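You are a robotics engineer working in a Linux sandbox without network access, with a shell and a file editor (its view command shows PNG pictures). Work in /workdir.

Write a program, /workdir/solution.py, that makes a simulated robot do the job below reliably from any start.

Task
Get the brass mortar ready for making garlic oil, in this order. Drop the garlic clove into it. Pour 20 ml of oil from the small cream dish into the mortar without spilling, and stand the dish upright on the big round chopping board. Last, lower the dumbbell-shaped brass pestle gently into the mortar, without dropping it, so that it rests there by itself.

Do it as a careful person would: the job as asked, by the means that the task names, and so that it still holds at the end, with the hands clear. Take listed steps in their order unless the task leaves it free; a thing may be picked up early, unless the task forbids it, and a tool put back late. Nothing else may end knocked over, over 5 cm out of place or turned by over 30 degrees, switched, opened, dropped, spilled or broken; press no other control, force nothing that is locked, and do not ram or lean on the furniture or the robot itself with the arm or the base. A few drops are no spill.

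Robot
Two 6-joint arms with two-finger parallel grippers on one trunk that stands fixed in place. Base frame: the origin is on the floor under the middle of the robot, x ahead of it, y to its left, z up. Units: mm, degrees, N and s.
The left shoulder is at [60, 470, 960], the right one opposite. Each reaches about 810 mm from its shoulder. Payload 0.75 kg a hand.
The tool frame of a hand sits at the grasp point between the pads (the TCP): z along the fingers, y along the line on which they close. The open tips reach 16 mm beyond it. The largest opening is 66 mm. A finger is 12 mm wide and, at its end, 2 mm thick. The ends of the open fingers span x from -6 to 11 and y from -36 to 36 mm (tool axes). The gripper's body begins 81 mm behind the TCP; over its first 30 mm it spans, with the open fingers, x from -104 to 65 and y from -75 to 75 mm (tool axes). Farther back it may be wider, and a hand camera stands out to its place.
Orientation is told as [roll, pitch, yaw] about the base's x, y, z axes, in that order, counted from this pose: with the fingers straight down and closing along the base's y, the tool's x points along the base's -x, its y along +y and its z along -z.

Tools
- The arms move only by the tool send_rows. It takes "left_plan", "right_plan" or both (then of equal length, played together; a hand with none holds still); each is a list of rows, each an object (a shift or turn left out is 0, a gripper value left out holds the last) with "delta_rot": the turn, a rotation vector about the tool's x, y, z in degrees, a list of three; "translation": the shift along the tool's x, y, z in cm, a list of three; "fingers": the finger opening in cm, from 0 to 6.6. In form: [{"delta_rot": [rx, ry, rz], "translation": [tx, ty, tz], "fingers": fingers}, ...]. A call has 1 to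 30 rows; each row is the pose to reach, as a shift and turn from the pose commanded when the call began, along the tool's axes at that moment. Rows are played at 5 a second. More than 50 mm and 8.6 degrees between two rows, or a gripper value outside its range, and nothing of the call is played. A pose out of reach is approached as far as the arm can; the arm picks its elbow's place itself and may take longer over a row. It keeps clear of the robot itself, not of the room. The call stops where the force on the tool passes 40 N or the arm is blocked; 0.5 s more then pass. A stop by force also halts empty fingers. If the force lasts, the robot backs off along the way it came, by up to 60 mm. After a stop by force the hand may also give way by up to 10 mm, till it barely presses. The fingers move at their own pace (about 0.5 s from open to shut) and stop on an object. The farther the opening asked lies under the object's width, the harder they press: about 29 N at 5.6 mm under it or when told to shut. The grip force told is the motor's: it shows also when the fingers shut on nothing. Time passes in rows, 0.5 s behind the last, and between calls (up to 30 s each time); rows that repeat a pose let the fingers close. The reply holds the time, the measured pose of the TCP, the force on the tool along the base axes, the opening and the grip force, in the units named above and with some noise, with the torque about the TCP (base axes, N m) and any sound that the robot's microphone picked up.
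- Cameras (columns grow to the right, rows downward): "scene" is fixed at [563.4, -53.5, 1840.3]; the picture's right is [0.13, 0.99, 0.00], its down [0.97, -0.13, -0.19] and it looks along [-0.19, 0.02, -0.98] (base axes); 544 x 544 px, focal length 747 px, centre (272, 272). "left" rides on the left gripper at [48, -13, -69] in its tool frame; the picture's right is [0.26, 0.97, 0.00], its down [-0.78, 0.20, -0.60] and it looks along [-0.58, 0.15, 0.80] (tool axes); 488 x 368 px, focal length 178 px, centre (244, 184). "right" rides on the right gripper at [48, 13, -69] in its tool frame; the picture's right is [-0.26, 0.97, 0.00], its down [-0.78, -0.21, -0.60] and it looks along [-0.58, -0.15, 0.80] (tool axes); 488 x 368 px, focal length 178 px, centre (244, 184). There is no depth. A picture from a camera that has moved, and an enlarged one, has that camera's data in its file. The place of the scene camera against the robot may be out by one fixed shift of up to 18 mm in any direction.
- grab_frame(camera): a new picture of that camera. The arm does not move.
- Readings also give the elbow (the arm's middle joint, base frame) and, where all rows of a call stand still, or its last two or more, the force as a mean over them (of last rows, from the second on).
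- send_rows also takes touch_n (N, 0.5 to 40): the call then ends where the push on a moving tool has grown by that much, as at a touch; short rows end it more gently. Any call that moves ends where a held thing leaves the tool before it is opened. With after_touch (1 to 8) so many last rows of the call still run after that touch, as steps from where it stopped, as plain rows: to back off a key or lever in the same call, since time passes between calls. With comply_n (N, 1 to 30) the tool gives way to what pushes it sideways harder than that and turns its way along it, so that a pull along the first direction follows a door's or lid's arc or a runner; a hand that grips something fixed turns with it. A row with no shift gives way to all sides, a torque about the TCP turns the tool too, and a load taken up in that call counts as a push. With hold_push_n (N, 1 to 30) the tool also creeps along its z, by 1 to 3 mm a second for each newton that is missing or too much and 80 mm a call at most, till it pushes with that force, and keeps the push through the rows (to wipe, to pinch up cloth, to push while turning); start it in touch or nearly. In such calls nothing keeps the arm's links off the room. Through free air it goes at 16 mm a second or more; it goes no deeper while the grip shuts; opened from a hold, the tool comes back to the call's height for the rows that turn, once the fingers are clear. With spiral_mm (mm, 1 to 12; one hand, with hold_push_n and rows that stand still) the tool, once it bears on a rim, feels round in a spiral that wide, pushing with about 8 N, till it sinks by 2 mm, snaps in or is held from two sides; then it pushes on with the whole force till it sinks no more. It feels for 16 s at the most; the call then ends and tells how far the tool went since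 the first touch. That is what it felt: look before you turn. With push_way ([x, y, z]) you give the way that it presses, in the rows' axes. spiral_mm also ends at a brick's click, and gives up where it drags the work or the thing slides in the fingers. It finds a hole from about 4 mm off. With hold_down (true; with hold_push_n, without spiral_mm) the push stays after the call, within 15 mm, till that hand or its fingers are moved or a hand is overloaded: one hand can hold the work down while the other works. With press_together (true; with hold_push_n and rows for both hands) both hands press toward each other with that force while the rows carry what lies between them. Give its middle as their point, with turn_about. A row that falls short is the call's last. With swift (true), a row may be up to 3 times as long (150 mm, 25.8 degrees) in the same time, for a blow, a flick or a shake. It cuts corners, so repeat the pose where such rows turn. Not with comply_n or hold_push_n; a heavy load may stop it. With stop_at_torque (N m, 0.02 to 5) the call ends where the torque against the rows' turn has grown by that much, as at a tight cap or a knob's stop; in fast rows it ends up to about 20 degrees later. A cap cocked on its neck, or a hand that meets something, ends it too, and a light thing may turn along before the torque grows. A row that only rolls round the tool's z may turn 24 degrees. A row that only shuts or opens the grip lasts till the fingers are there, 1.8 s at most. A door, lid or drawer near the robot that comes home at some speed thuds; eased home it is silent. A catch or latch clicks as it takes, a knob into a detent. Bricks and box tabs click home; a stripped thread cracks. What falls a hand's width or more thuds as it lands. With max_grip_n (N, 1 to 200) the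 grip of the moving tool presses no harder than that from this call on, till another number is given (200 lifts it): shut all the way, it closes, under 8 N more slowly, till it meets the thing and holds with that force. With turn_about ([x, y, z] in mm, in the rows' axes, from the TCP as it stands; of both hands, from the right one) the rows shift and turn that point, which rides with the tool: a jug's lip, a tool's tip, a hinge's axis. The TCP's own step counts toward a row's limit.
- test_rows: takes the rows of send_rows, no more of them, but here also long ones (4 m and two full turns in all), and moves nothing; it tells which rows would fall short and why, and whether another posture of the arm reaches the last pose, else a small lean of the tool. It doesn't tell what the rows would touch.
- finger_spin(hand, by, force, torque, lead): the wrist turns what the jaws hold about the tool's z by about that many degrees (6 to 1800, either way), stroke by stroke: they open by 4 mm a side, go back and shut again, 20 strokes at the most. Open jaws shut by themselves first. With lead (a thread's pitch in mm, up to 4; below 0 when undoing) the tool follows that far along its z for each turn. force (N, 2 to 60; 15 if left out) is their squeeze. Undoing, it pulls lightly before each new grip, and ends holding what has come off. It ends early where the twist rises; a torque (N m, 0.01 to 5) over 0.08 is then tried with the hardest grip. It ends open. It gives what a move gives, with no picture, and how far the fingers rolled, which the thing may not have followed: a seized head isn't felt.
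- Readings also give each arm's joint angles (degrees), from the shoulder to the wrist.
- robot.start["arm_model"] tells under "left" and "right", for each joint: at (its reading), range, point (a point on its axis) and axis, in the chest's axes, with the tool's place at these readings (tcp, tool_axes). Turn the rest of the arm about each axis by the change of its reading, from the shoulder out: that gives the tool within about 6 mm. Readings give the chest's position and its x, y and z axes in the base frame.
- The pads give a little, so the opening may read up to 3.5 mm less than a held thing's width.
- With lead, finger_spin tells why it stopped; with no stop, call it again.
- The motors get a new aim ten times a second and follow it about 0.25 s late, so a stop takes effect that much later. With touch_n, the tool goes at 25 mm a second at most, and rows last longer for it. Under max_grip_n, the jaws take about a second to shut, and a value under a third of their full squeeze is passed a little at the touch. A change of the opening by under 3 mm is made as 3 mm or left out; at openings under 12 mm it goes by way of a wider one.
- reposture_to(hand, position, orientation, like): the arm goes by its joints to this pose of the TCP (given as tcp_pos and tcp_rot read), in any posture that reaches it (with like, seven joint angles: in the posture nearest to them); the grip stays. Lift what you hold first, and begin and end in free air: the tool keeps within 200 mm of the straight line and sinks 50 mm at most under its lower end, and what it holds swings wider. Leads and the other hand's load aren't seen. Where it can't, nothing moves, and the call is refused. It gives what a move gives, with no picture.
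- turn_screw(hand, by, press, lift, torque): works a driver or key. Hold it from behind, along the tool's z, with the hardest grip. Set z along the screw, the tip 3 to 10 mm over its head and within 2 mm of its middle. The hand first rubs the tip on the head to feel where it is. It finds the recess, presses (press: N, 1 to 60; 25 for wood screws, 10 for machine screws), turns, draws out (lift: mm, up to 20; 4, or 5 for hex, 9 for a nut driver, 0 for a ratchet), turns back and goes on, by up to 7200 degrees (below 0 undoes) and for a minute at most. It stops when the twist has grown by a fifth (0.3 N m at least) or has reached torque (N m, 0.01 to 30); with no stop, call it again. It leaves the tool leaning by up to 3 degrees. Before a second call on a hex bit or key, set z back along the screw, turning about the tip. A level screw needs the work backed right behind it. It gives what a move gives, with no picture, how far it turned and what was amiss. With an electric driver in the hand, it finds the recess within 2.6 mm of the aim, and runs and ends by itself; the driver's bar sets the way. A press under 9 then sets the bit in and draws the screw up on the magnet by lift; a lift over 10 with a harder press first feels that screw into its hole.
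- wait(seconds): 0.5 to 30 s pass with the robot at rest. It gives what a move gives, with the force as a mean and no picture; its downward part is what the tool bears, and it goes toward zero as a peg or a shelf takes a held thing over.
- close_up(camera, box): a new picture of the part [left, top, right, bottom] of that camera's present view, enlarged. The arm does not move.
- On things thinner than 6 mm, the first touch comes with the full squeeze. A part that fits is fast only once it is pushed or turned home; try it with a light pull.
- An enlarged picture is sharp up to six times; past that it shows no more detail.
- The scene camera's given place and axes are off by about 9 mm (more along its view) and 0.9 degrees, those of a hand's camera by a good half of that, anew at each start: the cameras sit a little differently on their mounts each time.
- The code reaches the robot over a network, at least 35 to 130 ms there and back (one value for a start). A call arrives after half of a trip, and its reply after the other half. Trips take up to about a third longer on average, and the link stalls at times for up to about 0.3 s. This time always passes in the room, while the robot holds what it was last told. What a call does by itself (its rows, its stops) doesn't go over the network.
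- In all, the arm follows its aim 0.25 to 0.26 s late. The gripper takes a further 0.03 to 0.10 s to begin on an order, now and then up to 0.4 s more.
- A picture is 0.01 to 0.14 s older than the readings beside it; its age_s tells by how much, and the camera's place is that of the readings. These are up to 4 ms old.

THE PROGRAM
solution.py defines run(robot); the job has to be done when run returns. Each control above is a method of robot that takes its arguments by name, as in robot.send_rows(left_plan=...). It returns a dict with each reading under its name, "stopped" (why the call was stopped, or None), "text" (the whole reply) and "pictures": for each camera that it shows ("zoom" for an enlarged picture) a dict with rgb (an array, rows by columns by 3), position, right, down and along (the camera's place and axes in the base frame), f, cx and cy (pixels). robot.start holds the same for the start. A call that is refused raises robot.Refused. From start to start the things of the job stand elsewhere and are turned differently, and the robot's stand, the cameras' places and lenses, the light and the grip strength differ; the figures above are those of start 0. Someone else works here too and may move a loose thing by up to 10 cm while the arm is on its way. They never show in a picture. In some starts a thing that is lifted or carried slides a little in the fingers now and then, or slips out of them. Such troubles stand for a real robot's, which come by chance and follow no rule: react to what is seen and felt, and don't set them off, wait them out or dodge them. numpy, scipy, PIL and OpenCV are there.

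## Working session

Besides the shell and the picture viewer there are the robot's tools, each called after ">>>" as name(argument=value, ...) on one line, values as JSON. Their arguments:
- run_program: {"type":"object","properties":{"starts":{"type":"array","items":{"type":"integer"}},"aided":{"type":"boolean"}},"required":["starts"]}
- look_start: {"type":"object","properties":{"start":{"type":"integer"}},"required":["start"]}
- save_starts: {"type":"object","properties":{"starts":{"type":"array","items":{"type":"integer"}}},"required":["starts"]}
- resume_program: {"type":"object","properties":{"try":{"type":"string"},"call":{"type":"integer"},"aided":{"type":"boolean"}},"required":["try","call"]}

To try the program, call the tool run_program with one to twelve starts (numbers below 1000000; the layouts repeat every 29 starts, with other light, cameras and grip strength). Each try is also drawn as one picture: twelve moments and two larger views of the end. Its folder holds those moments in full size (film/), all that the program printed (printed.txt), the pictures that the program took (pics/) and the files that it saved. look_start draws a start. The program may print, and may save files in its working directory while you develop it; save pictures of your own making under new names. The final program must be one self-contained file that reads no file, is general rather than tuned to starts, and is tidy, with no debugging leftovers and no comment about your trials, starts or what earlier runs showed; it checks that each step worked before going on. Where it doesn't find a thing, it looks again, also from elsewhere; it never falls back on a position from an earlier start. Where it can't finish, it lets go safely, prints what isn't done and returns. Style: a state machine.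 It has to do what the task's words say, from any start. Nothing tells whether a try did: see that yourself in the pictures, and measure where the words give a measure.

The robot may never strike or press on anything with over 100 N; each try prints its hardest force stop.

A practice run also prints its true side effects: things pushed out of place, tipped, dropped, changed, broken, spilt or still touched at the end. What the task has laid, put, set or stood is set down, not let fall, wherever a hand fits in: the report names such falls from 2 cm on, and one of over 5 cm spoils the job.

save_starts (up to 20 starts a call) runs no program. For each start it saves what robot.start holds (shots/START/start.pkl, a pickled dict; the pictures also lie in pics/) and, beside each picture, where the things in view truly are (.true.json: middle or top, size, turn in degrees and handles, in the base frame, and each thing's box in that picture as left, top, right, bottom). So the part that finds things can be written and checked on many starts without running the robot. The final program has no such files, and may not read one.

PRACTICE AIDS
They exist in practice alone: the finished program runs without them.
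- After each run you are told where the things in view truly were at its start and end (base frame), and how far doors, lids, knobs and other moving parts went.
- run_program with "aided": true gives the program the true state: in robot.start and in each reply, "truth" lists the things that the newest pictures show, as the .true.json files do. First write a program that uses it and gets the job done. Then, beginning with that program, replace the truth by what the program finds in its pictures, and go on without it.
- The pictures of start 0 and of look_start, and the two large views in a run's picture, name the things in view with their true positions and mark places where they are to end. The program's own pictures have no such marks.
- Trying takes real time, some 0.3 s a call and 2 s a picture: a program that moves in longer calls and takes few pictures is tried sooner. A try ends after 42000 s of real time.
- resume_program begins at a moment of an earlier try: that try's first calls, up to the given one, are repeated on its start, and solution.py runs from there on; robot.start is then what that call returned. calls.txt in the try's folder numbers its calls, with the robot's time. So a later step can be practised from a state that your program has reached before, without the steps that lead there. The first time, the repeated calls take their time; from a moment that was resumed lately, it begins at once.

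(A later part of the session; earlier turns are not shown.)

>>> run_program(starts=[6,1008,2009,3010,4011,5012,6013,7014], aided=true)

```text
start 6: the program ran to its end; ended at 336 s after 207 calls; force stops 4, the hardest at 40 N; side effects: none; picture: runs/017_start6/film.png
truly, at the start (base frame, mm): garlic clove middle [483.0, 165.0, 874.0], turned -88.0 degrees; brass mortar middle [545.0, 45.0, 905.0], turned -90.0 degrees; oil dish middle [534.0, -119.0, 867.0], turned 103.0 degrees; chopping board middle [585.0, 135.0, 858.0], turned -90.0 degrees; pestle middle [655.0, -100.0, 934.0], turned -90.0 degrees; dish rag middle [479.0, -296.0, 868.0], its own corners [[519.0, -229.0, 854.0], [484.0, -316.0, 853.0], [414.0, -348.0, 826.0], [410.0, -204.0, 844.0]], 32% lying open; chilli squeeze bottle middle [505.0, -398.0, 955.0], turned -90.0 degrees
truly, at the end (base frame, mm): garlic clove middle [559.0, 34.0, 890.0], turned -143.0 degrees; brass mortar middle [545.0, 45.0, 905.0], turned -90.0 degrees; oil dish middle [443.0, 126.0, 883.0], turned 136.0 degrees; chopping board middle [585.0, 135.0, 858.0], turned -90.0 degrees; pestle middle [539.0, 56.0, 966.0], turned -74.0 degrees; chilli squeeze bottle middle [505.0, -398.0, 955.0], turned -90.0 degrees; dish rag middle [479.0, -296.0, 868.0], its own corners [[519.0, -229.0, 854.0], [484.0, -316.0, 853.0], [414.0, -348.0, 826.0], [410.0, -204.0, 844.0]], 32% lying open; freezer door middle [337.0, -715.0, 1005.0], turned to 0.0 degrees (shut 0.0, open 110.0); water jug middle [695.0, -372.0, 1015.0], turned -90.0 degrees
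truly, parts that move: cabinet drawer slides from 0 (shut) to 260 (open) mm: 0 at the start, 0 to 0 on the way, 0 at the end; tall cabinet door turns from 0 (shut) to 88 (open) degrees: 0 at the start, 0 to 0 on the way, 0 at the end; freezer door turns from 0 (shut) to 110 (open) degrees: 0 at the start, 0 to 0 on the way, 0 at the end
Could not lower the pestle into the mortar: the right arm met too much force or was blocked.
Could not lower the pestle into the mortar: the right arm met too much force or was blocked.
Could not lower the pestle into the mortar: the right arm met too much force or was blocked.
Could not lower the pestle into the mortar: the right arm met too much force or was blocked.
Done: the mortar holds the clove, 22.7 ml of oil and the pestle.

start 1008: the program ran to its end; ended at 251 s after 179 calls; force stops 0; side effects: none; picture: runs/017_start1008/film.png
truly, at the start (base frame, mm): garlic clove middle [483.0, 65.0, 874.0], turned -88.0 degrees; brass mortar middle [545.0, -55.0, 905.0], turned -90.0 degrees; oil dish middle [518.0, -211.0, 867.0], turned -168.0 degrees; chopping board middle [585.0, 35.0, 858.0], turned -90.0 degrees; pestle middle [655.0, -200.0, 934.0], turned -90.0 degrees; dish rag middle [479.0, -396.0, 868.0], its own corners [[519.0, -329.0, 854.0], [484.0, -416.0, 853.0], [414.0, -448.0, 826.0], [410.0, -304.0, 844.0]], 32% lying open; chilli squeeze bottle middle [505.0, -498.0, 955.0], turned -90.0 degrees
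truly, at the end (base frame, mm): garlic clove middle [559.0, -76.0, 890.0], turned -84.0 degrees; brass mortar middle [545.0, -55.0, 905.0], turned -90.0 degrees; oil dish middle [508.0, 76.0, 883.0], turned -151.0 degrees; chopping board middle [585.0, 35.0, 858.0], turned -90.0 degrees; pestle middle [541.0, -48.0, 966.0], turned -74.0 degrees; chilli squeeze bottle middle [505.0, -498.0, 955.0], turned -90.0 degrees; dish rag middle [479.0, -396.0, 868.0], its own corners [[519.0, -329.0, 854.0], [484.0, -416.0, 853.0], [414.0, -448.0, 826.0], [410.0, -304.0, 844.0]], 32% lying open; spice jar middle [570.0, -633.0, 1284.0], turned -110.0 degrees; sink scraper middle [628.0, 346.0, 859.0], turned -88.0 degrees; spice jar lid middle [570.0, -633.0, 1335.0], turned -110.0 degrees; water jug middle [695.0, -472.0, 1015.0], turned -90.0 degrees
truly, parts that move: cabinet drawer slides from 0 (shut) to 260 (open) mm: 0 at the start, 0 to 0 on the way, 0 at the end; tall cabinet door turns from 0 (shut) to 88 (open) degrees: 0 at the start, 0 to 0 on the way, 0 at the end
Done: the mortar holds the clove, 19.8 ml of oil and the pestle.

start 2009: the program ran to its end; ended at 243 s after 186 calls; force stops 0; side effects: none; picture: runs/017_start2009/film.png
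truly, at the start (base frame, mm): garlic clove middle [433.0, 65.0, 874.0], turned -88.0 degrees; brass mortar middle [495.0, -55.0, 905.0], turned -90.0 degrees; oil dish middle [488.0, -223.0, 867.0], turned -105.0 degrees; chopping board middle [535.0, 35.0, 858.0], turned -90.0 degrees; pestle middle [605.0, -200.0, 934.0], turned -90.0 degrees; dish rag middle [429.0, -396.0, 868.0], its own corners [[469.0, -329.0, 854.0], [434.0, -416.0, 853.0], [364.0, -448.0, 826.0], [360.0, -304.0, 844.0]], 32% lying open; sink tap knob middle [673.0, 465.0, 1172.0], turned to 0.0 degrees (shut 0.0, open 120.0); chilli squeeze bottle middle [455.0, -498.0, 955.0], turned -90.0 degrees; sink colander middle [525.0, 622.0, 818.0], turned -90.0 degrees; sink scraper middle [578.0, 346.0, 859.0], turned -88.0 degrees
truly, at the end (base frame, mm): garlic clove middle [509.0, -32.0, 891.0], turned -21.0 degrees; brass mortar middle [495.0, -55.0, 905.0], turned -90.0 degrees; oil dish middle [451.0, 80.0, 883.0], turned -92.0 degrees; chopping board middle [535.0, 35.0, 858.0], turned -90.0 degrees; pestle middle [485.0, -60.0, 966.0], turned -72.0 degrees; chilli squeeze bottle middle [455.0, -498.0, 955.0], turned -90.0 degrees; dish rag middle [429.0, -396.0, 868.0], its own corners [[469.0, -329.0, 854.0], [434.0, -416.0, 853.0], [364.0, -448.0, 826.0], [360.0, -304.0, 844.0]], 32% lying open; sink scraper middle [578.0, 346.0, 859.0], turned -88.0 degrees; water jug middle [645.0, -472.0, 1015.0], turned -90.0 degrees
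truly, parts that move: sink tap knob turns from 0 (shut) to 120 (open) degrees: 0 at the start, 0 to 0 on the way, 0 at the end; cabinet drawer slides from 0 (shut) to 260 (open) mm: 0 at the start, 0 to 0 on the way, 0 at the end; tall cabinet door turns from 0 (shut) to 88 (open) degrees: 0 at the start, 0 to 0 on the way, 0 at the end
Done: the mortar holds the clove, 20.4 ml of oil and the pestle.

start 3010: the program ran to its end; ended at 240 s after 179 calls; force stops 0; side effects: none; picture: runs/017_start3010/film.png
truly, at the start (base frame, mm): garlic clove middle [483.0, 115.0, 874.0], turned -88.0 degrees; brass mortar middle [545.0, -5.0, 905.0], turned -90.0 degrees; oil dish middle [510.0, -181.0, 867.0], turned 7.0 degrees; chopping board middle [585.0, 85.0, 858.0], turned -90.0 degrees; pestle middle [655.0, -150.0, 934.0], turned -90.0 degrees; dish rag middle [479.0, -346.0, 868.0], its own corners [[519.0, -279.0, 854.0], [484.0, -366.0, 853.0], [414.0, -398.0, 826.0], [410.0, -254.0, 844.0]], 32% lying open
truly, at the end (base frame, mm): garlic clove middle [534.0, 7.0, 890.0], turned -103.0 degrees; brass mortar middle [545.0, -5.0, 905.0], turned -90.0 degrees; oil dish middle [462.0, 93.0, 883.0], turned 37.0 degrees; chopping board middle [585.0, 85.0, 858.0], turned -90.0 degrees; pestle middle [560.0, -10.0, 966.0], turned -75.0 degrees; chilli squeeze bottle middle [505.0, -448.0, 955.0], turned -90.0 degrees; dish rag middle [479.0, -346.0, 868.0], its own corners [[519.0, -279.0, 854.0], [484.0, -366.0, 853.0], [414.0, -398.0, 826.0], [410.0, -254.0, 844.0]], 32% lying open; water jug middle [695.0, -422.0, 1015.0], turned -90.0 degrees; freezer door middle [337.0, -765.0, 1005.0], turned to 0.0 degrees (shut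 0.0, open 110.0)
truly, parts that move: cabinet drawer slides from 0 (shut) to 260 (open) mm: 0 at the start, 0 to 0 on the way, 0 at the end; tall cabinet door turns from 0 (shut) to 88 (open) degrees: 0 at the start, 0 to 0 on the way, 0 at the end; freezer door turns from 0 (shut) to 110 (open) degrees: 0 at the start, 0 to 0 on the way, 0 at the end
Done: the mortar holds the clove, 19.9 ml of oil and the pestle.

start 4011: the program ran to its end; ended at 244 s after 178 calls; force stops 0; side effects: none; picture: runs/017_start4011/film.png
truly, at the start (base frame, mm): garlic clove middle [483.0, 115.0, 874.0], turned -88.0 degrees; brass mortar middle [545.0, -5.0, 905.0], turned -90.0 degrees; oil dish middle [469.0, -166.0, 867.0], turned -92.0 degrees; chopping board middle [585.0, 85.0, 858.0], turned -90.0 degrees; pestle middle [655.0, -150.0, 934.0], turned -90.0 degrees; dish rag middle [479.0, -346.0, 868.0], its own corners [[519.0, -279.0, 854.0], [484.0, -366.0, 853.0], [414.0, -398.0, 826.0], [410.0, -254.0, 844.0]], 32% lying open
truly, at the end (base frame, mm): garlic clove middle [551.0, 23.0, 890.0], turned 173.0 degrees; brass mortar middle [545.0, -5.0, 905.0], turned -90.0 degrees; oil dish middle [471.0, 104.0, 883.0], turned -76.0 degrees; chopping board middle [585.0, 85.0, 858.0], turned -90.0 degrees; pestle middle [540.0, -18.0, 966.0], turned -75.0 degrees; chilli squeeze bottle middle [505.0, -448.0, 955.0], turned -90.0 degrees; dish rag middle [479.0, -346.0, 868.0], its own corners [[519.0, -279.0, 854.0], [484.0, -366.0, 853.0], [414.0, -398.0, 826.0], [410.0, -254.0, 844.0]], 32% lying open; spice jar middle [463.0, -578.0, 1280.0], turned -118.0 degrees; water jug middle [695.0, -422.0, 1015.0], turned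 -90.0 degrees; freezer door middle [337.0, -765.0, 1005.0], turned to 0.0 degrees (shut 0.0, open 110.0)
truly, parts that move: cabinet drawer slides from 0 (shut) to 260 (open) mm: 0 at the start, 0 to 0 on the way, 0 at the end; tall cabinet door turns from 0 (shut) to 88 (open) degrees: 0 at the start, 0 to 0 on the way, 0 at the end; freezer door turns from 0 (shut) to 110 (open) degrees: 0 at the start, 0 to 0 on the way, 0 at the end
Done: the mortar holds the clove, 20.1 ml of oil and the pestle.

start 5012: the program ran to its end; ended at 221 s after 170 calls; force stops 0; side effects: none; picture: runs/017_start5012/film.png
truly, at the start (base frame, mm): garlic clove middle [383.0, 15.0, 874.0], turned -88.0 degrees; brass mortar middle [445.0, -105.0, 905.0], turned -90.0 degrees; oil dish middle [420.0, -275.0, 867.0], turned 104.0 degrees; chopping board middle [485.0, -15.0, 858.0], turned -90.0 degrees; pestle middle [555.0, -250.0, 934.0], turned -90.0 degrees; sink tap knob middle [623.0, 415.0, 1172.0], turned to 0.0 degrees (shut 0.0, open 120.0); dish rag middle [379.0, -446.0, 868.0], its own corners [[419.0, -379.0, 854.0], [384.0, -466.0, 853.0], [314.0, -498.0, 826.0], [310.0, -354.0, 844.0]], 32% lying open; sink colander middle [475.0, 572.0, 818.0], turned -90.0 degrees; chilli squeeze bottle middle [405.0, -548.0, 955.0], turned -90.0 degrees; sink scraper middle [528.0, 296.0, 859.0], turned -88.0 degrees
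truly, at the end (base frame, mm): garlic clove middle [423.0, -121.0, 890.0], turned 149.0 degrees; brass mortar middle [445.0, -105.0, 905.0], turned -90.0 degrees; oil dish middle [377.0, 14.0, 883.0], turned 112.0 degrees; chopping board middle [485.0, -15.0, 858.0], turned -90.0 degrees; pestle middle [450.0, -90.0, 966.0], turned -70.0 degrees; dish rag middle [379.0, -446.0, 868.0], its own corners [[419.0, -379.0, 854.0], [384.0, -466.0, 853.0], [314.0, -498.0, 826.0], [310.0, -354.0, 844.0]], 32% lying open; chilli squeeze bottle middle [405.0, -548.0, 955.0], turned -90.0 degrees; water jug middle [595.0, -522.0, 1015.0], turned -90.0 degrees
truly, parts that move: sink tap knob turns from 0 (shut) to 120 (open) degrees: 0 at the start, 0 to 0 on the way, 0 at the end; cabinet drawer slides from 0 (shut) to 260 (open) mm: 0 at the start, 0 to 0 on the way, 0 at the end; tall cabinet door turns from 0 (shut) to 88 (open) degrees: 0 at the start, 0 to 0 on the way, 0 at the end
Done: the mortar holds the clove, 20.0 ml of oil and the pestle.

start 6013: the program ran to its end; ended at 50 s after 40 calls; force stops 0; side effects: none; picture: runs/017_start6013/film.png
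truly, at the start (base frame, mm): garlic clove middle [483.0, 115.0, 874.0], turned -88.0 degrees; brass mortar middle [545.0, -5.0, 905.0], turned -90.0 degrees; oil dish middle [503.0, -169.0, 867.0], turned 5.0 degrees; chopping board middle [585.0, 85.0, 858.0], turned -90.0 degrees; pestle middle [655.0, -150.0, 934.0], turned -90.0 degrees; dish rag middle [479.0, -346.0, 868.0], its own corners [[519.0, -279.0, 854.0], [484.0, -366.0, 853.0], [414.0, -398.0, 826.0], [410.0, -254.0, 844.0]], 32% lying open
truly, at the end (base frame, mm): garlic clove middle [483.0, 115.0, 874.0], turned -88.0 degrees; brass mortar middle [545.0, -5.0, 905.0], turned -90.0 degrees; oil dish middle [503.0, -169.0, 867.0], turned 5.0 degrees; chopping board middle [585.0, 85.0, 858.0], turned -90.0 degrees; pestle middle [655.0, -150.0, 934.0], turned -90.0 degrees; dish rag middle [479.0, -346.0, 868.0], its own corners [[519.0, -279.0, 854.0], [484.0, -366.0, 853.0], [414.0, -398.0, 826.0], [410.0, -254.0, 844.0]], 32% lying open
truly, parts that move: cabinet drawer slides from 0 (shut) to 260 (open) mm: 0 at the start, 0 to 0 on the way, 0 at the end; sink tap knob turns from 0 (shut) to 120 (open) degrees: 0 at the start, 0 to 0 on the way, 0 at the end
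Could not pick up the clove: the left arm cannot reach there.
Could not pick up the clove: the left arm cannot reach there.
Could not pick up the clove: the left arm cannot reach there.
Could not pick up the clove: the left arm cannot reach there.
Could not pick up the clove: the left arm cannot reach there.
Not done: pick up the clove; drop the clove into the mortar; see the clove in the mortar; pick up the dish; pour the oil into the mortar; stand the dish on the board; see the dish on the board; pick up the pestle; lower the pestle into the mortar; see the pestle rest in the mortar.

start 7014: the program ran to its end; ended at 227 s after 176 calls; force stops 0; side effects: none; picture: runs/017_start7014/film.png
truly, at the start (base frame, mm): garlic clove middle [383.0, 15.0, 874.0], turned -88.0 degrees; brass mortar middle [445.0, -105.0, 905.0], turned -90.0 degrees; oil dish middle [418.0, -278.0, 867.0], turned 72.0 degrees; chopping board middle [485.0, -15.0, 858.0], turned -90.0 degrees; pestle middle [555.0, -250.0, 934.0], turned -90.0 degrees; sink tap knob middle [623.0, 415.0, 1172.0], turned to 0.0 degrees (shut 0.0, open 120.0); dish rag middle [379.0, -446.0, 868.0], its own corners [[419.0, -379.0, 854.0], [384.0, -466.0, 853.0], [314.0, -498.0, 826.0], [310.0, -354.0, 844.0]], 32% lying open; sink colander middle [475.0, 572.0, 818.0], turned -90.0 degrees; chilli squeeze bottle middle [405.0, -548.0, 955.0], turned -90.0 degrees; sink scraper middle [528.0, 296.0, 859.0], turned -88.0 degrees
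truly, at the end (base frame, mm): garlic clove middle [435.0, -111.0, 890.0], turned -65.0 degrees; brass mortar middle [445.0, -105.0, 905.0], turned -90.0 degrees; oil dish middle [464.0, 36.0, 883.0], turned 68.0 degrees; chopping board middle [485.0, -15.0, 858.0], turned -90.0 degrees; pestle middle [464.0, -108.0, 966.0], turned -72.0 degrees; dish rag middle [379.0, -446.0, 868.0], its own corners [[419.0, -379.0, 854.0], [384.0, -466.0, 853.0], [314.0, -498.0, 826.0], [310.0, -354.0, 844.0]], 32% lying open; chilli squeeze bottle middle [405.0, -548.0, 955.0], turned -90.0 degrees; sink tap knob middle [623.0, 415.0, 1172.0], turned to 0.0 degrees (shut 0.0, open 120.0); water jug middle [595.0, -522.0, 1015.0], turned -90.0 degrees; sink scraper middle [528.0, 296.0, 859.0], turned -88.0 degrees; sink colander middle [475.0, 572.0, 818.0], turned -90.0 degrees; storage jar middle [555.0, -685.0, 1292.0], turned -90.0 degrees
truly, parts that move: sink tap knob turns from 0 (shut) to 120 (open) degrees: 0 at the start, 0 to 0 on the way, 0 at the end; cabinet drawer slides from 0 (shut) to 260 (open) mm: 0 at the start, 0 to 0 on the way, 0 at the end; tall cabinet door turns from 0 (shut) to 88 (open) degrees: 0 at the start, 0 to 0 on the way, 0 at the end
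Done: the mortar holds the clove, 20.4 ml of oil and the pestle.
```

```bash
cd /workdir; ls; ls dev; wc -l src/*.py; cat build.sh
```

```text
build.sh
dev
pics
runs
shots
solution.py
src
start0
cl1.py
cl2.py
creep.py
dishes.png
e1.py
e2.py
ed.py
fing.py
fing2.py
fing3.py
fing4.py
fit0.py
fit1.py
fr.py
hp.py
hp2.py
lib0.py
lm.py
looks.py
m.png
m0.png
m1.png
m2.png
m3.png
mont.py
n.sh
oil0.py
oil1.py
oil2.py
oil3.py
ov.py
ov2.py
ovo.py
prof.py
pw.py
reg.py
shapes.py
src_v1
src_v2
t_pestle.py
t_scene.py
table.py
tr.py
trace.py
  562 src/a_core.py
  209 src/b_arm.py
  591 src/c_job.py
 1362 total
#!/bin/bash
# usage: build.sh [extra dev files]   (no argument: final program)
cd /workdir
cat src/*.py "$@" > solution.py
python3 -c "import ast;ast.parse(open('solution.py').read())"
```

```bash
cd /workdir; cat src/a_core.py
```

```text
"""Gets a mortar ready for garlic oil: clove in, 20 ml of oil in, dish on the board, pestle in.

Things are found by fitting their known outlines to the pictures. The hands' readings are some
degrees off, so every grasp and every set-down is aimed by the camera of the hand that does it.
The oil is measured from the line where it meets the dish's wall. Units: mm, degrees, N, ml.
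"""
import itertools
import math
from collections import Counter
from contextlib import suppress
from dataclasses import dataclass, replace
from enum import Enum
from functools import partial

import cv2
import numpy as np
from scipy.ndimage import gaussian_filter1d
from scipy.spatial.transform import Rotation

UP = np.array([0.0, 0.0, 1.0])
FINGERS_DOWN = np.diag([-1.0, 1.0, -1.0])


# ---------------------------------------------------------------------------------- geometry

def unit(v):
    v = np.asarray(v, float)
    return v / np.maximum(np.linalg.norm(v, axis=-1, keepdims=True), 1e-9)


def turn(vector):
    """Rotation matrix of a rotation vector in degrees."""
    return Rotation.from_rotvec(np.asarray(vector, float), degrees=True).as_matrix()


def turn_vector(matrix):
    return Rotation.from_matrix(matrix).as_rotvec(degrees=True)


def angle_between(a, b):
    return math.degrees(math.acos(np.clip(unit(a) @ unit(b), -1, 1)))


def aligning(a, b):
    """Smallest rotation that takes direction a to direction b."""
    return turn(unit(np.cross(a, b)) * angle_between(a, b))


def heading(azimuth):
    a = np.radians(azimuth)
    return np.stack([np.cos(a), np.sin(a), np.zeros_like(a)], -1)


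def azimuth_of(v):
    return math.degrees(math.atan2(v[1], v[0]))


def wrapped(angle, period=360.0):
    return (angle + period / 2) % period - period / 2


def flat_distance(a, b):
    return np.linalg.norm((np.asarray(a) - b)[..., :2], axis=-1)


def leaning(azimuth, lean, roll=0.0):
    """Tool axes with the fingers leaning from straight down toward an azimuth."""
    return turn(UP * azimuth) @ turn([0, -lean, 0]) @ FINGERS_DOWN @ turn([0, 0, roll])


def grid(xs, ys, zs):
    return np.array(list(itertools.product(xs, ys, zs)), float)


def steps(reach, step):
    count = int(reach // step)
    return np.arange(-count, count + 1) * float(step)


class Pose:
    """A place p and axes R."""

    def __init__(self, p=(0, 0, 0), R=None):
        self.p = np.array(p, float)
        self.R = np.eye(3) if R is None else np.array(R, float)

    def __matmul__(self, other):
        return Pose(self.outer(other.p), self.R @ other.R)

    def inverse(self):
        return Pose(-self.p @ self.R, self.R.T)

    def outer(self, points):
        return np.asarray(points, float) @ self.R.T + self.p

    def inner(self, points):
        return (np.asarray(points, float) - self.p) @ self.R

    def shifted(self, shift):
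        return Pose(self.p + shift, self.R)

    def turned(self, rotation, pivot):
        return Pose(pivot + rotation @ (self.p - pivot), rotation @ self.R)

    def toward(self, other, share):
        rotation = turn(turn_vector(other.R @ self.R.T) * share)
        return Pose(self.p + (other.p - self.p) * share, rotation @ self.R)

    def angle_to(self, other):
        return np.linalg.norm(turn_vector(other.R @ self.R.T))

    def upright(self):
        return Pose(self.p, aligning(self.axis, UP) @ self.R)

    @property
    def axis(self):
        return self.R[:, 2]


# ------------------------------------------------------------------------------------ shapes
# outline(eye) gives points of the outline seen from eye, and their outward normals square to
# the line of sight, all in the shape's own frame.

def square_to_sight(points, tangents, outward, eye):
    normals = unit(np.cross(points - eye, tangents))
    return normals * np.sign(np.sum(normals * outward, -1))[:, None]


def ring(radius, height, count):
    out = heading(np.arange(count) * 360.0 / count)
    return out * radius + UP * height, np.cross(UP, out), out


def rings(*sections):
    """Points on level rings, each ring given as radius and height."""
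    return np.vstack([ring(radius, height, 18)[0] for radius, height in sections])


class Revolved:
    """A turned solid, from (radius, height) pairs, bottom to top."""

    def __init__(self, profile, spacing):
        self.profile = np.array(profile, float)
        self.spacing = spacing
        self.radius, self.height = self.profile.max(0)
        self.levels = np.linspace(0, self.height, 60)
        self.radii = np.interp(self.levels, self.profile[:, 1], self.profile[:, 0])

    def hides(self, eye, points):
        """Whether the lines of sight through the points meet the solid."""
        sight = points - eye
        rise = np.where(np.abs(sight[:, 2:]) < 1e-6, 1e-6, sight[:, 2:])
        share = (self.levels - eye[2]) / rise
        spread = np.hypot(eye[0] + share * sight[:, :1], eye[1] + share * sight[:, 1:2])
        return np.any((spread < self.radii) & (share > 0), 1)

    def outline(self, eye):
        corners = np.vstack([[0, 0], self.profile, [0, self.height]])
        runs = np.diff(corners, axis=0)
        faces = unit(runs[:, ::-1] * [1, -1])
        away, bearing = math.hypot(eye[0], eye[1]), azimuth_of(eye)
        parts = []
        for k in range(1, len(corners) - 1):
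            radius, height = corners[k]
            points, tangents, out = ring(radius, height, max(12, int(6.3 * radius / self.spacing)))
            sides = [out * face[0] + UP * face[1] for face in faces[k - 1:k + 1]]
            facing = [np.sum(side * (eye - points), 1) for side in sides]
            keep = facing[0] * facing[1] < 0
            parts.append((points[keep], tangents[keep], (sides[0] + sides[1])[keep]))
            if faces[k][0] < 0.05:
                continue
            cosine = (radius - faces[k][1] * (eye[2] - height) / faces[k][0]) / max(away, 1e-6)
            if abs(cosine) < 1:
                count = max(1, round(np.linalg.norm(runs[k]) / self.spacing))
                along = corners[k] + np.outer((np.arange(count) + 0.5) / count, runs[k])
                for side in (-1, 1):
                    out = heading(bearing + side * math.degrees(math.acos(cosine)))
                    parts.append((along[:, :1] * out + along[:, 1:] * UP,
                                  np.tile(runs[k][0] * out + runs[k][1] * UP, (count, 1)),
                                  np.tile(faces[k][0] * out + faces[k][1] * UP, (count, 1))))
        points, tangents, outward = (np.vstack(column) for column in zip(*parts))
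        normals = square_to_sight(points, tangents, outward, eye)
        free = ~self.hides(eye, points + normals)
        return points[free], normals[free]


class Ellipsoid:
    def __init__(self, half_axes):
        self.half_axes = np.array(half_axes, float)

    def outline(self, eye):
        eye = eye / self.half_axes
        distance = np.linalg.norm(eye)
        points = ring(math.sqrt(1 - distance ** -2), 1 / distance, 48)[0] @ aligning(UP, eye).T
        return points * self.half_axes, unit(points / self.half_axes)


class Edges:
    """Straight edges, each given as start, end and outward direction."""

    def __init__(self, edges, count):
        start, end, outward = (np.repeat(np.array(column, float), count, 0) for column in zip(*edges))
        share = np.tile((np.arange(count) + 0.5) / count, len(edges))[:, None]
        self.points, self.tangents, self.outward = start + (end - start) * share, end - start, outward

    def outline(self, eye):
        return self.points, square_to_sight(self.points, self.tangents, self.outward, eye)


class Faceted:
    """A cone of flat facets, from its rim at height zero down to its foot."""

    def __init__(self, rim_radius, foot_radius, depth, sides):
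        rim, foot = ring(rim_radius, 0, sides)[0], ring(foot_radius, -depth, sides)[0]
        next_rim, next_foot = np.roll(rim, -1, 0), np.roll(foot, -1, 0)
        self.rim, self.faces = rim, np.cross(next_rim - rim, rim - foot)
        self.edges = Edges(list(zip(rim, next_rim, unit(self.faces) + UP))
                           + list(zip(foot, next_foot, unit(self.faces) - UP))
                           + list(zip(rim, foot, self.faces + np.roll(self.faces, 1, 0))), 8)

    def outline(self, eye):
        facing = np.sum(self.faces * (eye - self.rim), 1) > 0
        keep = np.repeat(np.concatenate([~facing, facing, facing != np.roll(facing, 1)]), 8)
        points, normals = self.edges.outline(eye)
        return points[keep], normals[keep]


def fingertips(opening):
    """The edges of both open fingers that a hand's camera sees, in the tool frame."""
    edges = []
    for side in (-1, 1):
        far, near, top, far_root, near_root = (
            (x, side * (opening / 2 + y), z) for x, y, z in
            ((-1.9, 0.1, 15), (8.3, 0.6, 16), (8.3, -0.8, 16), (-9.7, 2, -10), (13.7, 10, -10)))
        edges += [(far, near, (0, -side, 1)), (far, far_root, (-1, -side, 0)),
                  (top, near_root, (1, side, 0))]
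    return Edges(edges, 12)


def finger_hulls(opening):
    """For each finger, points that enclose it, in the tool frame."""
    corners = np.array([(-3, -1, 17), (9.5, -1, 17), (9.5, 3, 17), (-3, 3, 17),
                        (-27, 2, -64), (23, 2, -55), (23, 31, -50), (-27, 90, -64)])
    return [(corners + [0, opening / 2, 0]) * [1, side, 1] for side in (-1, 1)]


# ------------------------------------------------------------------------------------ vision

def colour_channels(rgb, grain):
    """Measures of brightness and colour; gold and plain are shares from 0 to 1."""
    smooth = cv2.GaussianBlur(rgb.astype(np.float32), (0, 0), 0.7)
    red, green, blue = cv2.split(smooth)
    light, white = np.log(smooth.mean(2) + 40), np.log(blue + 40)
    ivory = np.log(green + 10) - 0.6 * np.log(red + 10) - 0.4 * np.log(blue + 10)
    hue = green / (red + 1)
    gold = np.clip(np.log((red + green + 20) / (2 * blue + 20)) * 3.5 - 0.5, 0, 1)
    return {"light": light, "dark": -light, "white": white, "yellow": -white,
            "ivory": cv2.GaussianBlur(ivory, (0, 0), grain), "amber": np.tanh((ivory - 0.02) * 8) / 2,
            "gold": gold * np.clip((hue - 0.5) * 10, 0, 1) * np.clip((1.15 - hue) * 10, 0, 1),
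            "plain": np.clip(2.5 - 20 * np.abs(ivory), 0, 1) * np.clip(smooth.mean(2) / 20 - 1.5, 0, 1)}


class View:
    """A picture with its camera, and channels that can be read at points in space."""

    def __init__(self, picture, correction=Pose()):
        self.eye = correction.outer(picture["position"])
        self.axes = np.array([picture[k] for k in ("right", "down", "along")]) @ correction.R.T
        self.focal = float(picture["f"])
        self.centre = np.array([picture["cx"], picture["cy"]], float)
        self.rgb = np.asarray(picture["rgb"])
        self.size = np.array(self.rgb.shape[1::-1])
        self.channels = colour_channels(self.rgb, grain=max(0.3, self.focal / 700))

    def pixels(self, points):
        local = (np.asarray(points, float) - self.eye) @ self.axes.T
        return self.centre + self.focal * local[..., :2] / np.maximum(local[..., 2:], 1.0)

    def read(self, channel, points):
        """Values at the points; NaN outside the picture and where it is masked."""
        uv = np.clip(self.pixels(points) - 0.5, -9, 9999).astype(np.float32).reshape(-1, 2)
        count = len(uv)
        uv = np.resize(uv, (count // 1024 + 1, 1024, 2))
        values = cv2.remap(self.channels[channel], uv, None, cv2.INTER_LINEAR,
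                           borderMode=cv2.BORDER_CONSTANT, borderValue=math.nan)
        return values.ravel()[:count].reshape(np.shape(points)[:-1])

    def mask(self, points):
        """Blanks out the convex hull of the points."""
        hull = cv2.convexHull(np.clip(self.pixels(points), -20000, 20000).astype(np.int32))
        covered = cv2.fillConvexPoly(np.zeros(self.rgb.shape[:2], np.uint8), hull, 1) > 0
        for values in self.channels.values():
            values[covered] = math.nan

    def outline(self, shape, pose):
        points, normals = shape.outline(pose.inner(self.eye))
        return pose.outer(points), normals @ pose.R.T

    def edges(self, channel, points, normals, width, either_way=False):
        """Offsets along the normals at which the channel falls most steeply, and the falls."""
        pixel = np.median(np.linalg.norm(points - self.eye, axis=1)) / self.focal
        step = max(width / 12, pixel / 2)
        offsets = steps(width + 4 * step, step)
        values = self.read(channel, points[:, None] + normals[:, None] * offsets[:, None])
        fall = -gaussian_filter1d(values, 1.3, axis=1, order=1, mode="nearest", truncate=2.5) * 4
        seen = ~np.isnan(fall[:, len(offsets) // 2])
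        fall = np.nan_to_num(np.abs(fall) if either_way else fall)
        best = np.argmax((fall * np.exp(-0.5 * (offsets / width) ** 2))[:, 3:-3], 1) + 3
        before, peak, after = (fall[np.arange(len(best)), best + k] for k in (-1, 0, 1))
        between = np.clip(0.5 * (before - after) / np.minimum(before - 2 * peak + after, -1e-9), -1, 1)
        return offsets[best] + between * step, np.where(seen, peak, math.nan)


def robust_solve(rows, targets, scale, prior_rows, prior_targets):
    """Least squares in which targets far beyond scale count little."""
    solution = np.zeros(rows.shape[1])
    for loosening in (4, 2, 1, 1, 1):
        weights = 1 / (1 + ((targets - rows @ solution) / (scale * loosening)) ** 2) / scale
        solution = np.linalg.lstsq(np.vstack([rows * weights[:, None], prior_rows]),
                                   np.concatenate([targets * weights, prior_targets]), rcond=None)[0]
    return solution


@dataclass(frozen=True, eq=False)
class Model:
    """How a thing shows: its shape, the channel that falls at its outline, and how clearly."""
    name: str
    shape: object
    hull: np.ndarray
    channel: str
    least_fall: float
    tolerance: float
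    step: float
    enough: float
    either_way: bool = False
    spins: tuple = (0,)
    marks: tuple = ()
    filling: str = ""
    shift_sd: tuple = (40, 40, 15)
    turn_sd: tuple = (4, 4, 90)

    @property
    def radius(self):
        return self.hull[:, 0].max()

    @property
    def foot(self):
        return self.hull[:, 2].min()

    @property
    def top(self):
        return self.hull[:, 2].max()


@dataclass
class Fit:
    pose: Pose
    agreement: float
    seen: float


def refine(view, model, pose, widths, prior):
    """Pulls a model onto the picture's edges; its sds tell how firmly the prior pose holds it."""
    stiffness = np.diag(3 / np.concatenate([model.shift_sd, np.radians(model.turn_sd)]))
    for width in widths:
        points, normals = view.outline(model.shape, pose)
        if len(points) < 8:
            return Fit(pose, 0.0, 0.0)
        offsets, falls = view.edges(model.channel, points, normals, width, model.either_way)
        found = falls > model.least_fall
        rows = np.hstack([normals, np.cross(points - pose.p, normals)])
        back = np.concatenate([prior.p - pose.p, np.radians(turn_vector(prior.R @ pose.R.T))])
        change = robust_solve(rows[found], offsets[found], max(width / 5, model.tolerance / 2),
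                              stiffness, stiffness @ back)
        pose = Pose(pose.p + change[:3], turn(np.degrees(change[3:])) @ pose.R)
    close = max(model.tolerance, 0.7 * np.linalg.norm(pose.p - view.eye) / view.focal)
    agreeing = found & (np.abs(offsets - rows @ change) < close)
    seen = ~np.isnan(falls)
    return Fit(pose, agreeing.sum() / max(seen.sum(), 1), seen.mean())


def seen_mean(values):
    """The mean of each row without its NaNs, marked down where few values are left."""
    return np.nansum(values, 1) / np.maximum(np.sum(~np.isnan(values), 1), 0.45 * values.shape[1])


def likeness(view, model, pose, shifts):
    """For each shift of the pose, how well the picture's contrasts match the model, up to 1."""
    points, normals = view.outline(model.shape, pose)
    if len(points) < 8:
        return np.zeros(len(shifts))
    thinned = slice(None, None, len(points) // 48 + 1)
    points, margin = points[thinned], normals[thinned] * model.step
    pairs = [(model.channel, points - margin, points + margin, 3 * model.least_fall, model.either_way)]
    pairs += [(channel, pose.outer(inside), pose.outer(outside), 0.15, False)
              for channel, inside, outside in model.marks]
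    scores = []
    for channel, inside, outside, softness, either_way in pairs:
        gain = view.read(channel, inside + shifts[:, None]) - view.read(channel, outside + shifts[:, None])
        gain = np.tanh((np.abs(gain) if either_way else gain) / softness)
        scores.append(seen_mean(gain))
    if not model.filling:
        return np.mean(scores, 0)
    return np.mean(scores, 0) * seen_mean(view.read(model.filling, points - 2 * margin + shifts[:, None])) ** 2


def candidates(view, model, guess, reach, ground):
    """The likeliest poses within reach of the guess: on its own level, or else on the ground."""
    half = min(reach, 20 * model.step)
    tile = grid(steps(half, model.step), steps(half, model.step), [0])
    centres = steps(reach + half - 1, 2 * half)
    found = []
    for centre in grid(centres, centres, [0]):
        shifts = tile[np.linalg.norm(tile + centre, axis=1) <= reach]
        if ground:
            shifts[:, 2] = ground(guess.p + centre + shifts) - guess.p[2]
            shifts = shifts[~np.isnan(shifts[:, 2])]
        for spin in model.spins if len(shifts) else ():
            pose = guess.shifted(centre) @ Pose(R=turn(UP * spin))
            scores = likeness(view, model, pose, shifts)
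            found.append((scores.max(), pose.shifted(shifts[np.argmax(scores)])))
    return [pose for _, pose in sorted(found, key=lambda entry: -entry[0])[:6]]


def matches(view, model, guess, reach, ground=None):
    """Poses near the guess that the picture bears out, each after its merit, the best first."""
    found = []
    for pose in candidates(view, model, guess, reach, ground):
        sight = unit(pose.p - view.eye)
        near = grid(*[steps(2 * model.step, model.step / 2)] * 2, [0])
        shifts = np.vstack([near + sight * depth for depth in steps(1.5 * model.shift_sd[2], model.step)])
        start = pose.shifted(shifts[np.argmax(likeness(view, model, pose, shifts))])
        for widths in ((2, 1.5, 1, 0.7, 0.5, 0.5, 0.5), (1, 0.7, 0.5, 0.5, 0.5)):
            fit = refine(view, model, start, np.array(widths) * model.step, pose)
            if fit.seen > 0.3 and angle_between(fit.pose.axis, guess.axis) < 3 * model.turn_sd[0]:
                found.append((fit.agreement * likeness(view, model, fit.pose, np.zeros((1, 3)))[0], fit.pose))
    distinct = []
    for merit, pose in sorted(found, key=lambda entry: -entry[0]):
        if all(flat_distance(pose.p, other.p) > 8 * model.step for _, other in distinct):
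            distinct.append((merit, pose))
    return distinct


def find(view, model, guesses, reach):
    """The model's best pose near any of the guesses, or None where the picture does not show it."""
    found = [match for guess in guesses for match in matches(view, model, guess, reach)]
    merit, pose = max(found, key=lambda entry: entry[0], default=(0, None))
    return pose if merit >= model.enough else None


# ------------------------------------------------------------------------------------ things

MORTAR_FLOOR = 16.0
CLOVE_SIZE = (16.0, 9.5, 8.5)

BOARD = Model("board", Revolved([(176.4, 0), (177.8, 3), (177.8, 13), (175.7, 16)], 8),
              rings((178, 0), (178, 16)), "light", least_fall=0.08, tolerance=1.2, step=6, enough=0.25)

MORTAR = Model("mortar", Revolved([(48.3, 0), (46.8, 5), (44.8, 15), (50.3, 35), (56, 55), (60.1, 70),
                                   (61.4, 74), (57.5, 77)], 4), rings((49, 0), (62, 77)), "amber",
               least_fall=0.06, tolerance=1.0, step=4, enough=0.35, filling="gold")

PESTLE = Model("pestle", Revolved([(14, 0), (19.6, 4), (19.2, 12), (18.1, 25), (15.9, 40), (11.8, 58),
                                   (10.3, 80), (10.3, 135), (12.4, 147), (15.1, 157), (11.9, 164),
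                                   (5.8, 168)], 3), rings((21, 0), (17, 84), (16, 168)), "yellow",
               least_fall=0.05, tolerance=1.0, step=3, enough=0.5, filling="gold")

HELD_PESTLE = replace(PESTLE, enough=0.2, shift_sd=(15, 15, 15))

HANDLE_START = 95.0
HANDLE = replace(PESTLE, shape=Revolved([(10.3, 0), (10.3, 40), (12.4, 52), (15.1, 62), (11.9, 69), (5.8, 73)], 3),
                 enough=0.4, turn_sd=(7, 7, 90))

CLOVE = Model("clove", Ellipsoid(CLOVE_SIZE), rings((18, -8.5), (18, 8.5)), "ivory", least_fall=0.004,
              tolerance=1.2, step=2, enough=0.55, spins=tuple(range(0, 180, 30)), filling="plain",
              shift_sd=(40, 40, 4), turn_sd=(3, 3, 90))

CLOVE_ON_BRASS = replace(CLOVE, channel="white", least_fall=0.06, enough=0.35, filling="")

DISH = Model("dish", Faceted(47.3, 28, 32.7, 18), rings((30, -32.7), (49, 2)), "white", least_fall=0.05,
             tolerance=0.5, step=3, enough=0.4, spins=(0, 10),
             marks=(("amber", rings((22, -17)), rings((42, -3))),))

DISH_ON_PALE = replace(DISH, least_fall=0.03, enough=0.3, either_way=True)

HELD_DISH = replace(DISH_ON_PALE, enough=0.55, shift_sd=(5, 5, 5), turn_sd=(5, 5, 20))


# --------------------------------------------------------------------------------------- oil
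# The inside of the dish is a cone with a flat floor; heights count from its rim.

WALL_RADIUS, WALL_SLOPE, FLOOR_HEIGHT, LIP_HEIGHT = 43.45, 0.595, -29.5, 1.3
LIP_RADIUS = WALL_RADIUS + WALL_SLOPE * LIP_HEIGHT


@dataclass
class Oil:
    """The oil's surface in the dish's frame: the points whose part along up equals level."""
    up: np.ndarray
    level: float

    @classmethod
    def holding(cls, volume, up):
        levels = np.linspace(-45, 5, 101)
        return cls(up, np.interp(volume, [cls(up, level).volume for level in levels], levels))

    @classmethod
    def brimming(cls, up):
        return cls(up, LIP_HEIGHT * up[2] - LIP_RADIUS * math.hypot(up[0], up[1]))

    @property
    def volume(self):
        heights, thickness = np.linspace(FLOOR_HEIGHT, LIP_HEIGHT, 300, retstep=True)
        radii = WALL_RADIUS + WALL_SLOPE * heights
        slant = max(math.hypot(self.up[0], self.up[1]), 1e-4)
        angles = np.arccos(np.clip((heights * self.up[2] - self.level) / (slant * radii), -1, 1))
        areas = radii ** 2 * (angles - np.sin(2 * angles) / 2)
        return np.sum(areas[1:] + areas[:-1]) / 2 * thickness / 1000

    def shore(self, eye):
        """Visible points of the oil's edge, their normals, and how far a rise of 1 mm moves them."""
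        out = heading(np.arange(0, 360, 2.0))
        foot = out * (WALL_RADIUS + WALL_SLOPE * FLOOR_HEIGHT) + UP * FLOOR_HEIGHT
        climb = out * WALL_SLOPE + UP
        rise = (self.level - foot @ self.up) / (climb @ self.up)
        points = foot + climb * rise[:, None]
        faces = unit(UP * WALL_SLOPE - out)
        dry, uphill = rise < 0, unit(self.up * [1, 1, 0])
        overshoot = (foot[dry] @ self.up - self.level) / (uphill @ self.up)
        points[dry], faces[dry], climb[dry] = foot[dry] - uphill * overshoot[:, None], UP, uphill
        normals = square_to_sight(points, np.cross(self.up, faces), climb, eye)
        gain = np.sum(climb * normals, 1) / (climb @ self.up)
        crossing = points + (eye - points) * (LIP_HEIGHT - points[:, 2:]) / (eye[2] - points[:, 2:])
        free = np.hypot(crossing[:, 0], crossing[:, 1]) < LIP_RADIUS - 2.5
        return points[free], normals[free], gain[free]


def gauge(view, dish):
    """The oil that a nearly upright dish is seen to hold; None if that is unclear."""
    eye, up = dish.inner(view.eye), dish.R.T @ UP

    def contrast(oil):
        points, normals, _ = oil.shore(eye)
        inside, outside = (view.read("yellow", dish.outer(points + normals * k)) for k in (-1, 1))
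        return np.nansum(np.tanh((inside - outside) / 0.4))

    levels = np.arange(*(Oil.holding(volume, up).level for volume in (5, 85)), 0.5)
    oil = max((Oil(up, level) for level in levels), key=contrast)
    across = aligning(UP, up)[:, :2]
    stiffness = np.diag([0.01, 60, 60])
    for width in (3, 2, 1.5, 1, 1, 0.7):
        points, normals, gain = oil.shore(eye)
        if len(points) < 30:
            return None
        offsets, falls = view.edges("yellow", dish.outer(points), normals @ dish.R.T, width)
        found = falls > 0.06
        rows = gain[:, None] * np.column_stack([np.ones(len(points)), -points @ across])
        change = robust_solve(rows[found], offsets[found], max(width / 5, 0.25),
                              stiffness, stiffness @ np.append(0, -oil.up @ across))
        oil = Oil(unit(oil.up + across @ change[1:]), oil.level + change[0])
    agreeing = found & (np.abs(offsets - rows @ change) < 0.6)
    return oil if agreeing.sum() > max(35, 0.65 * np.sum(~np.isnan(falls))) else None
```

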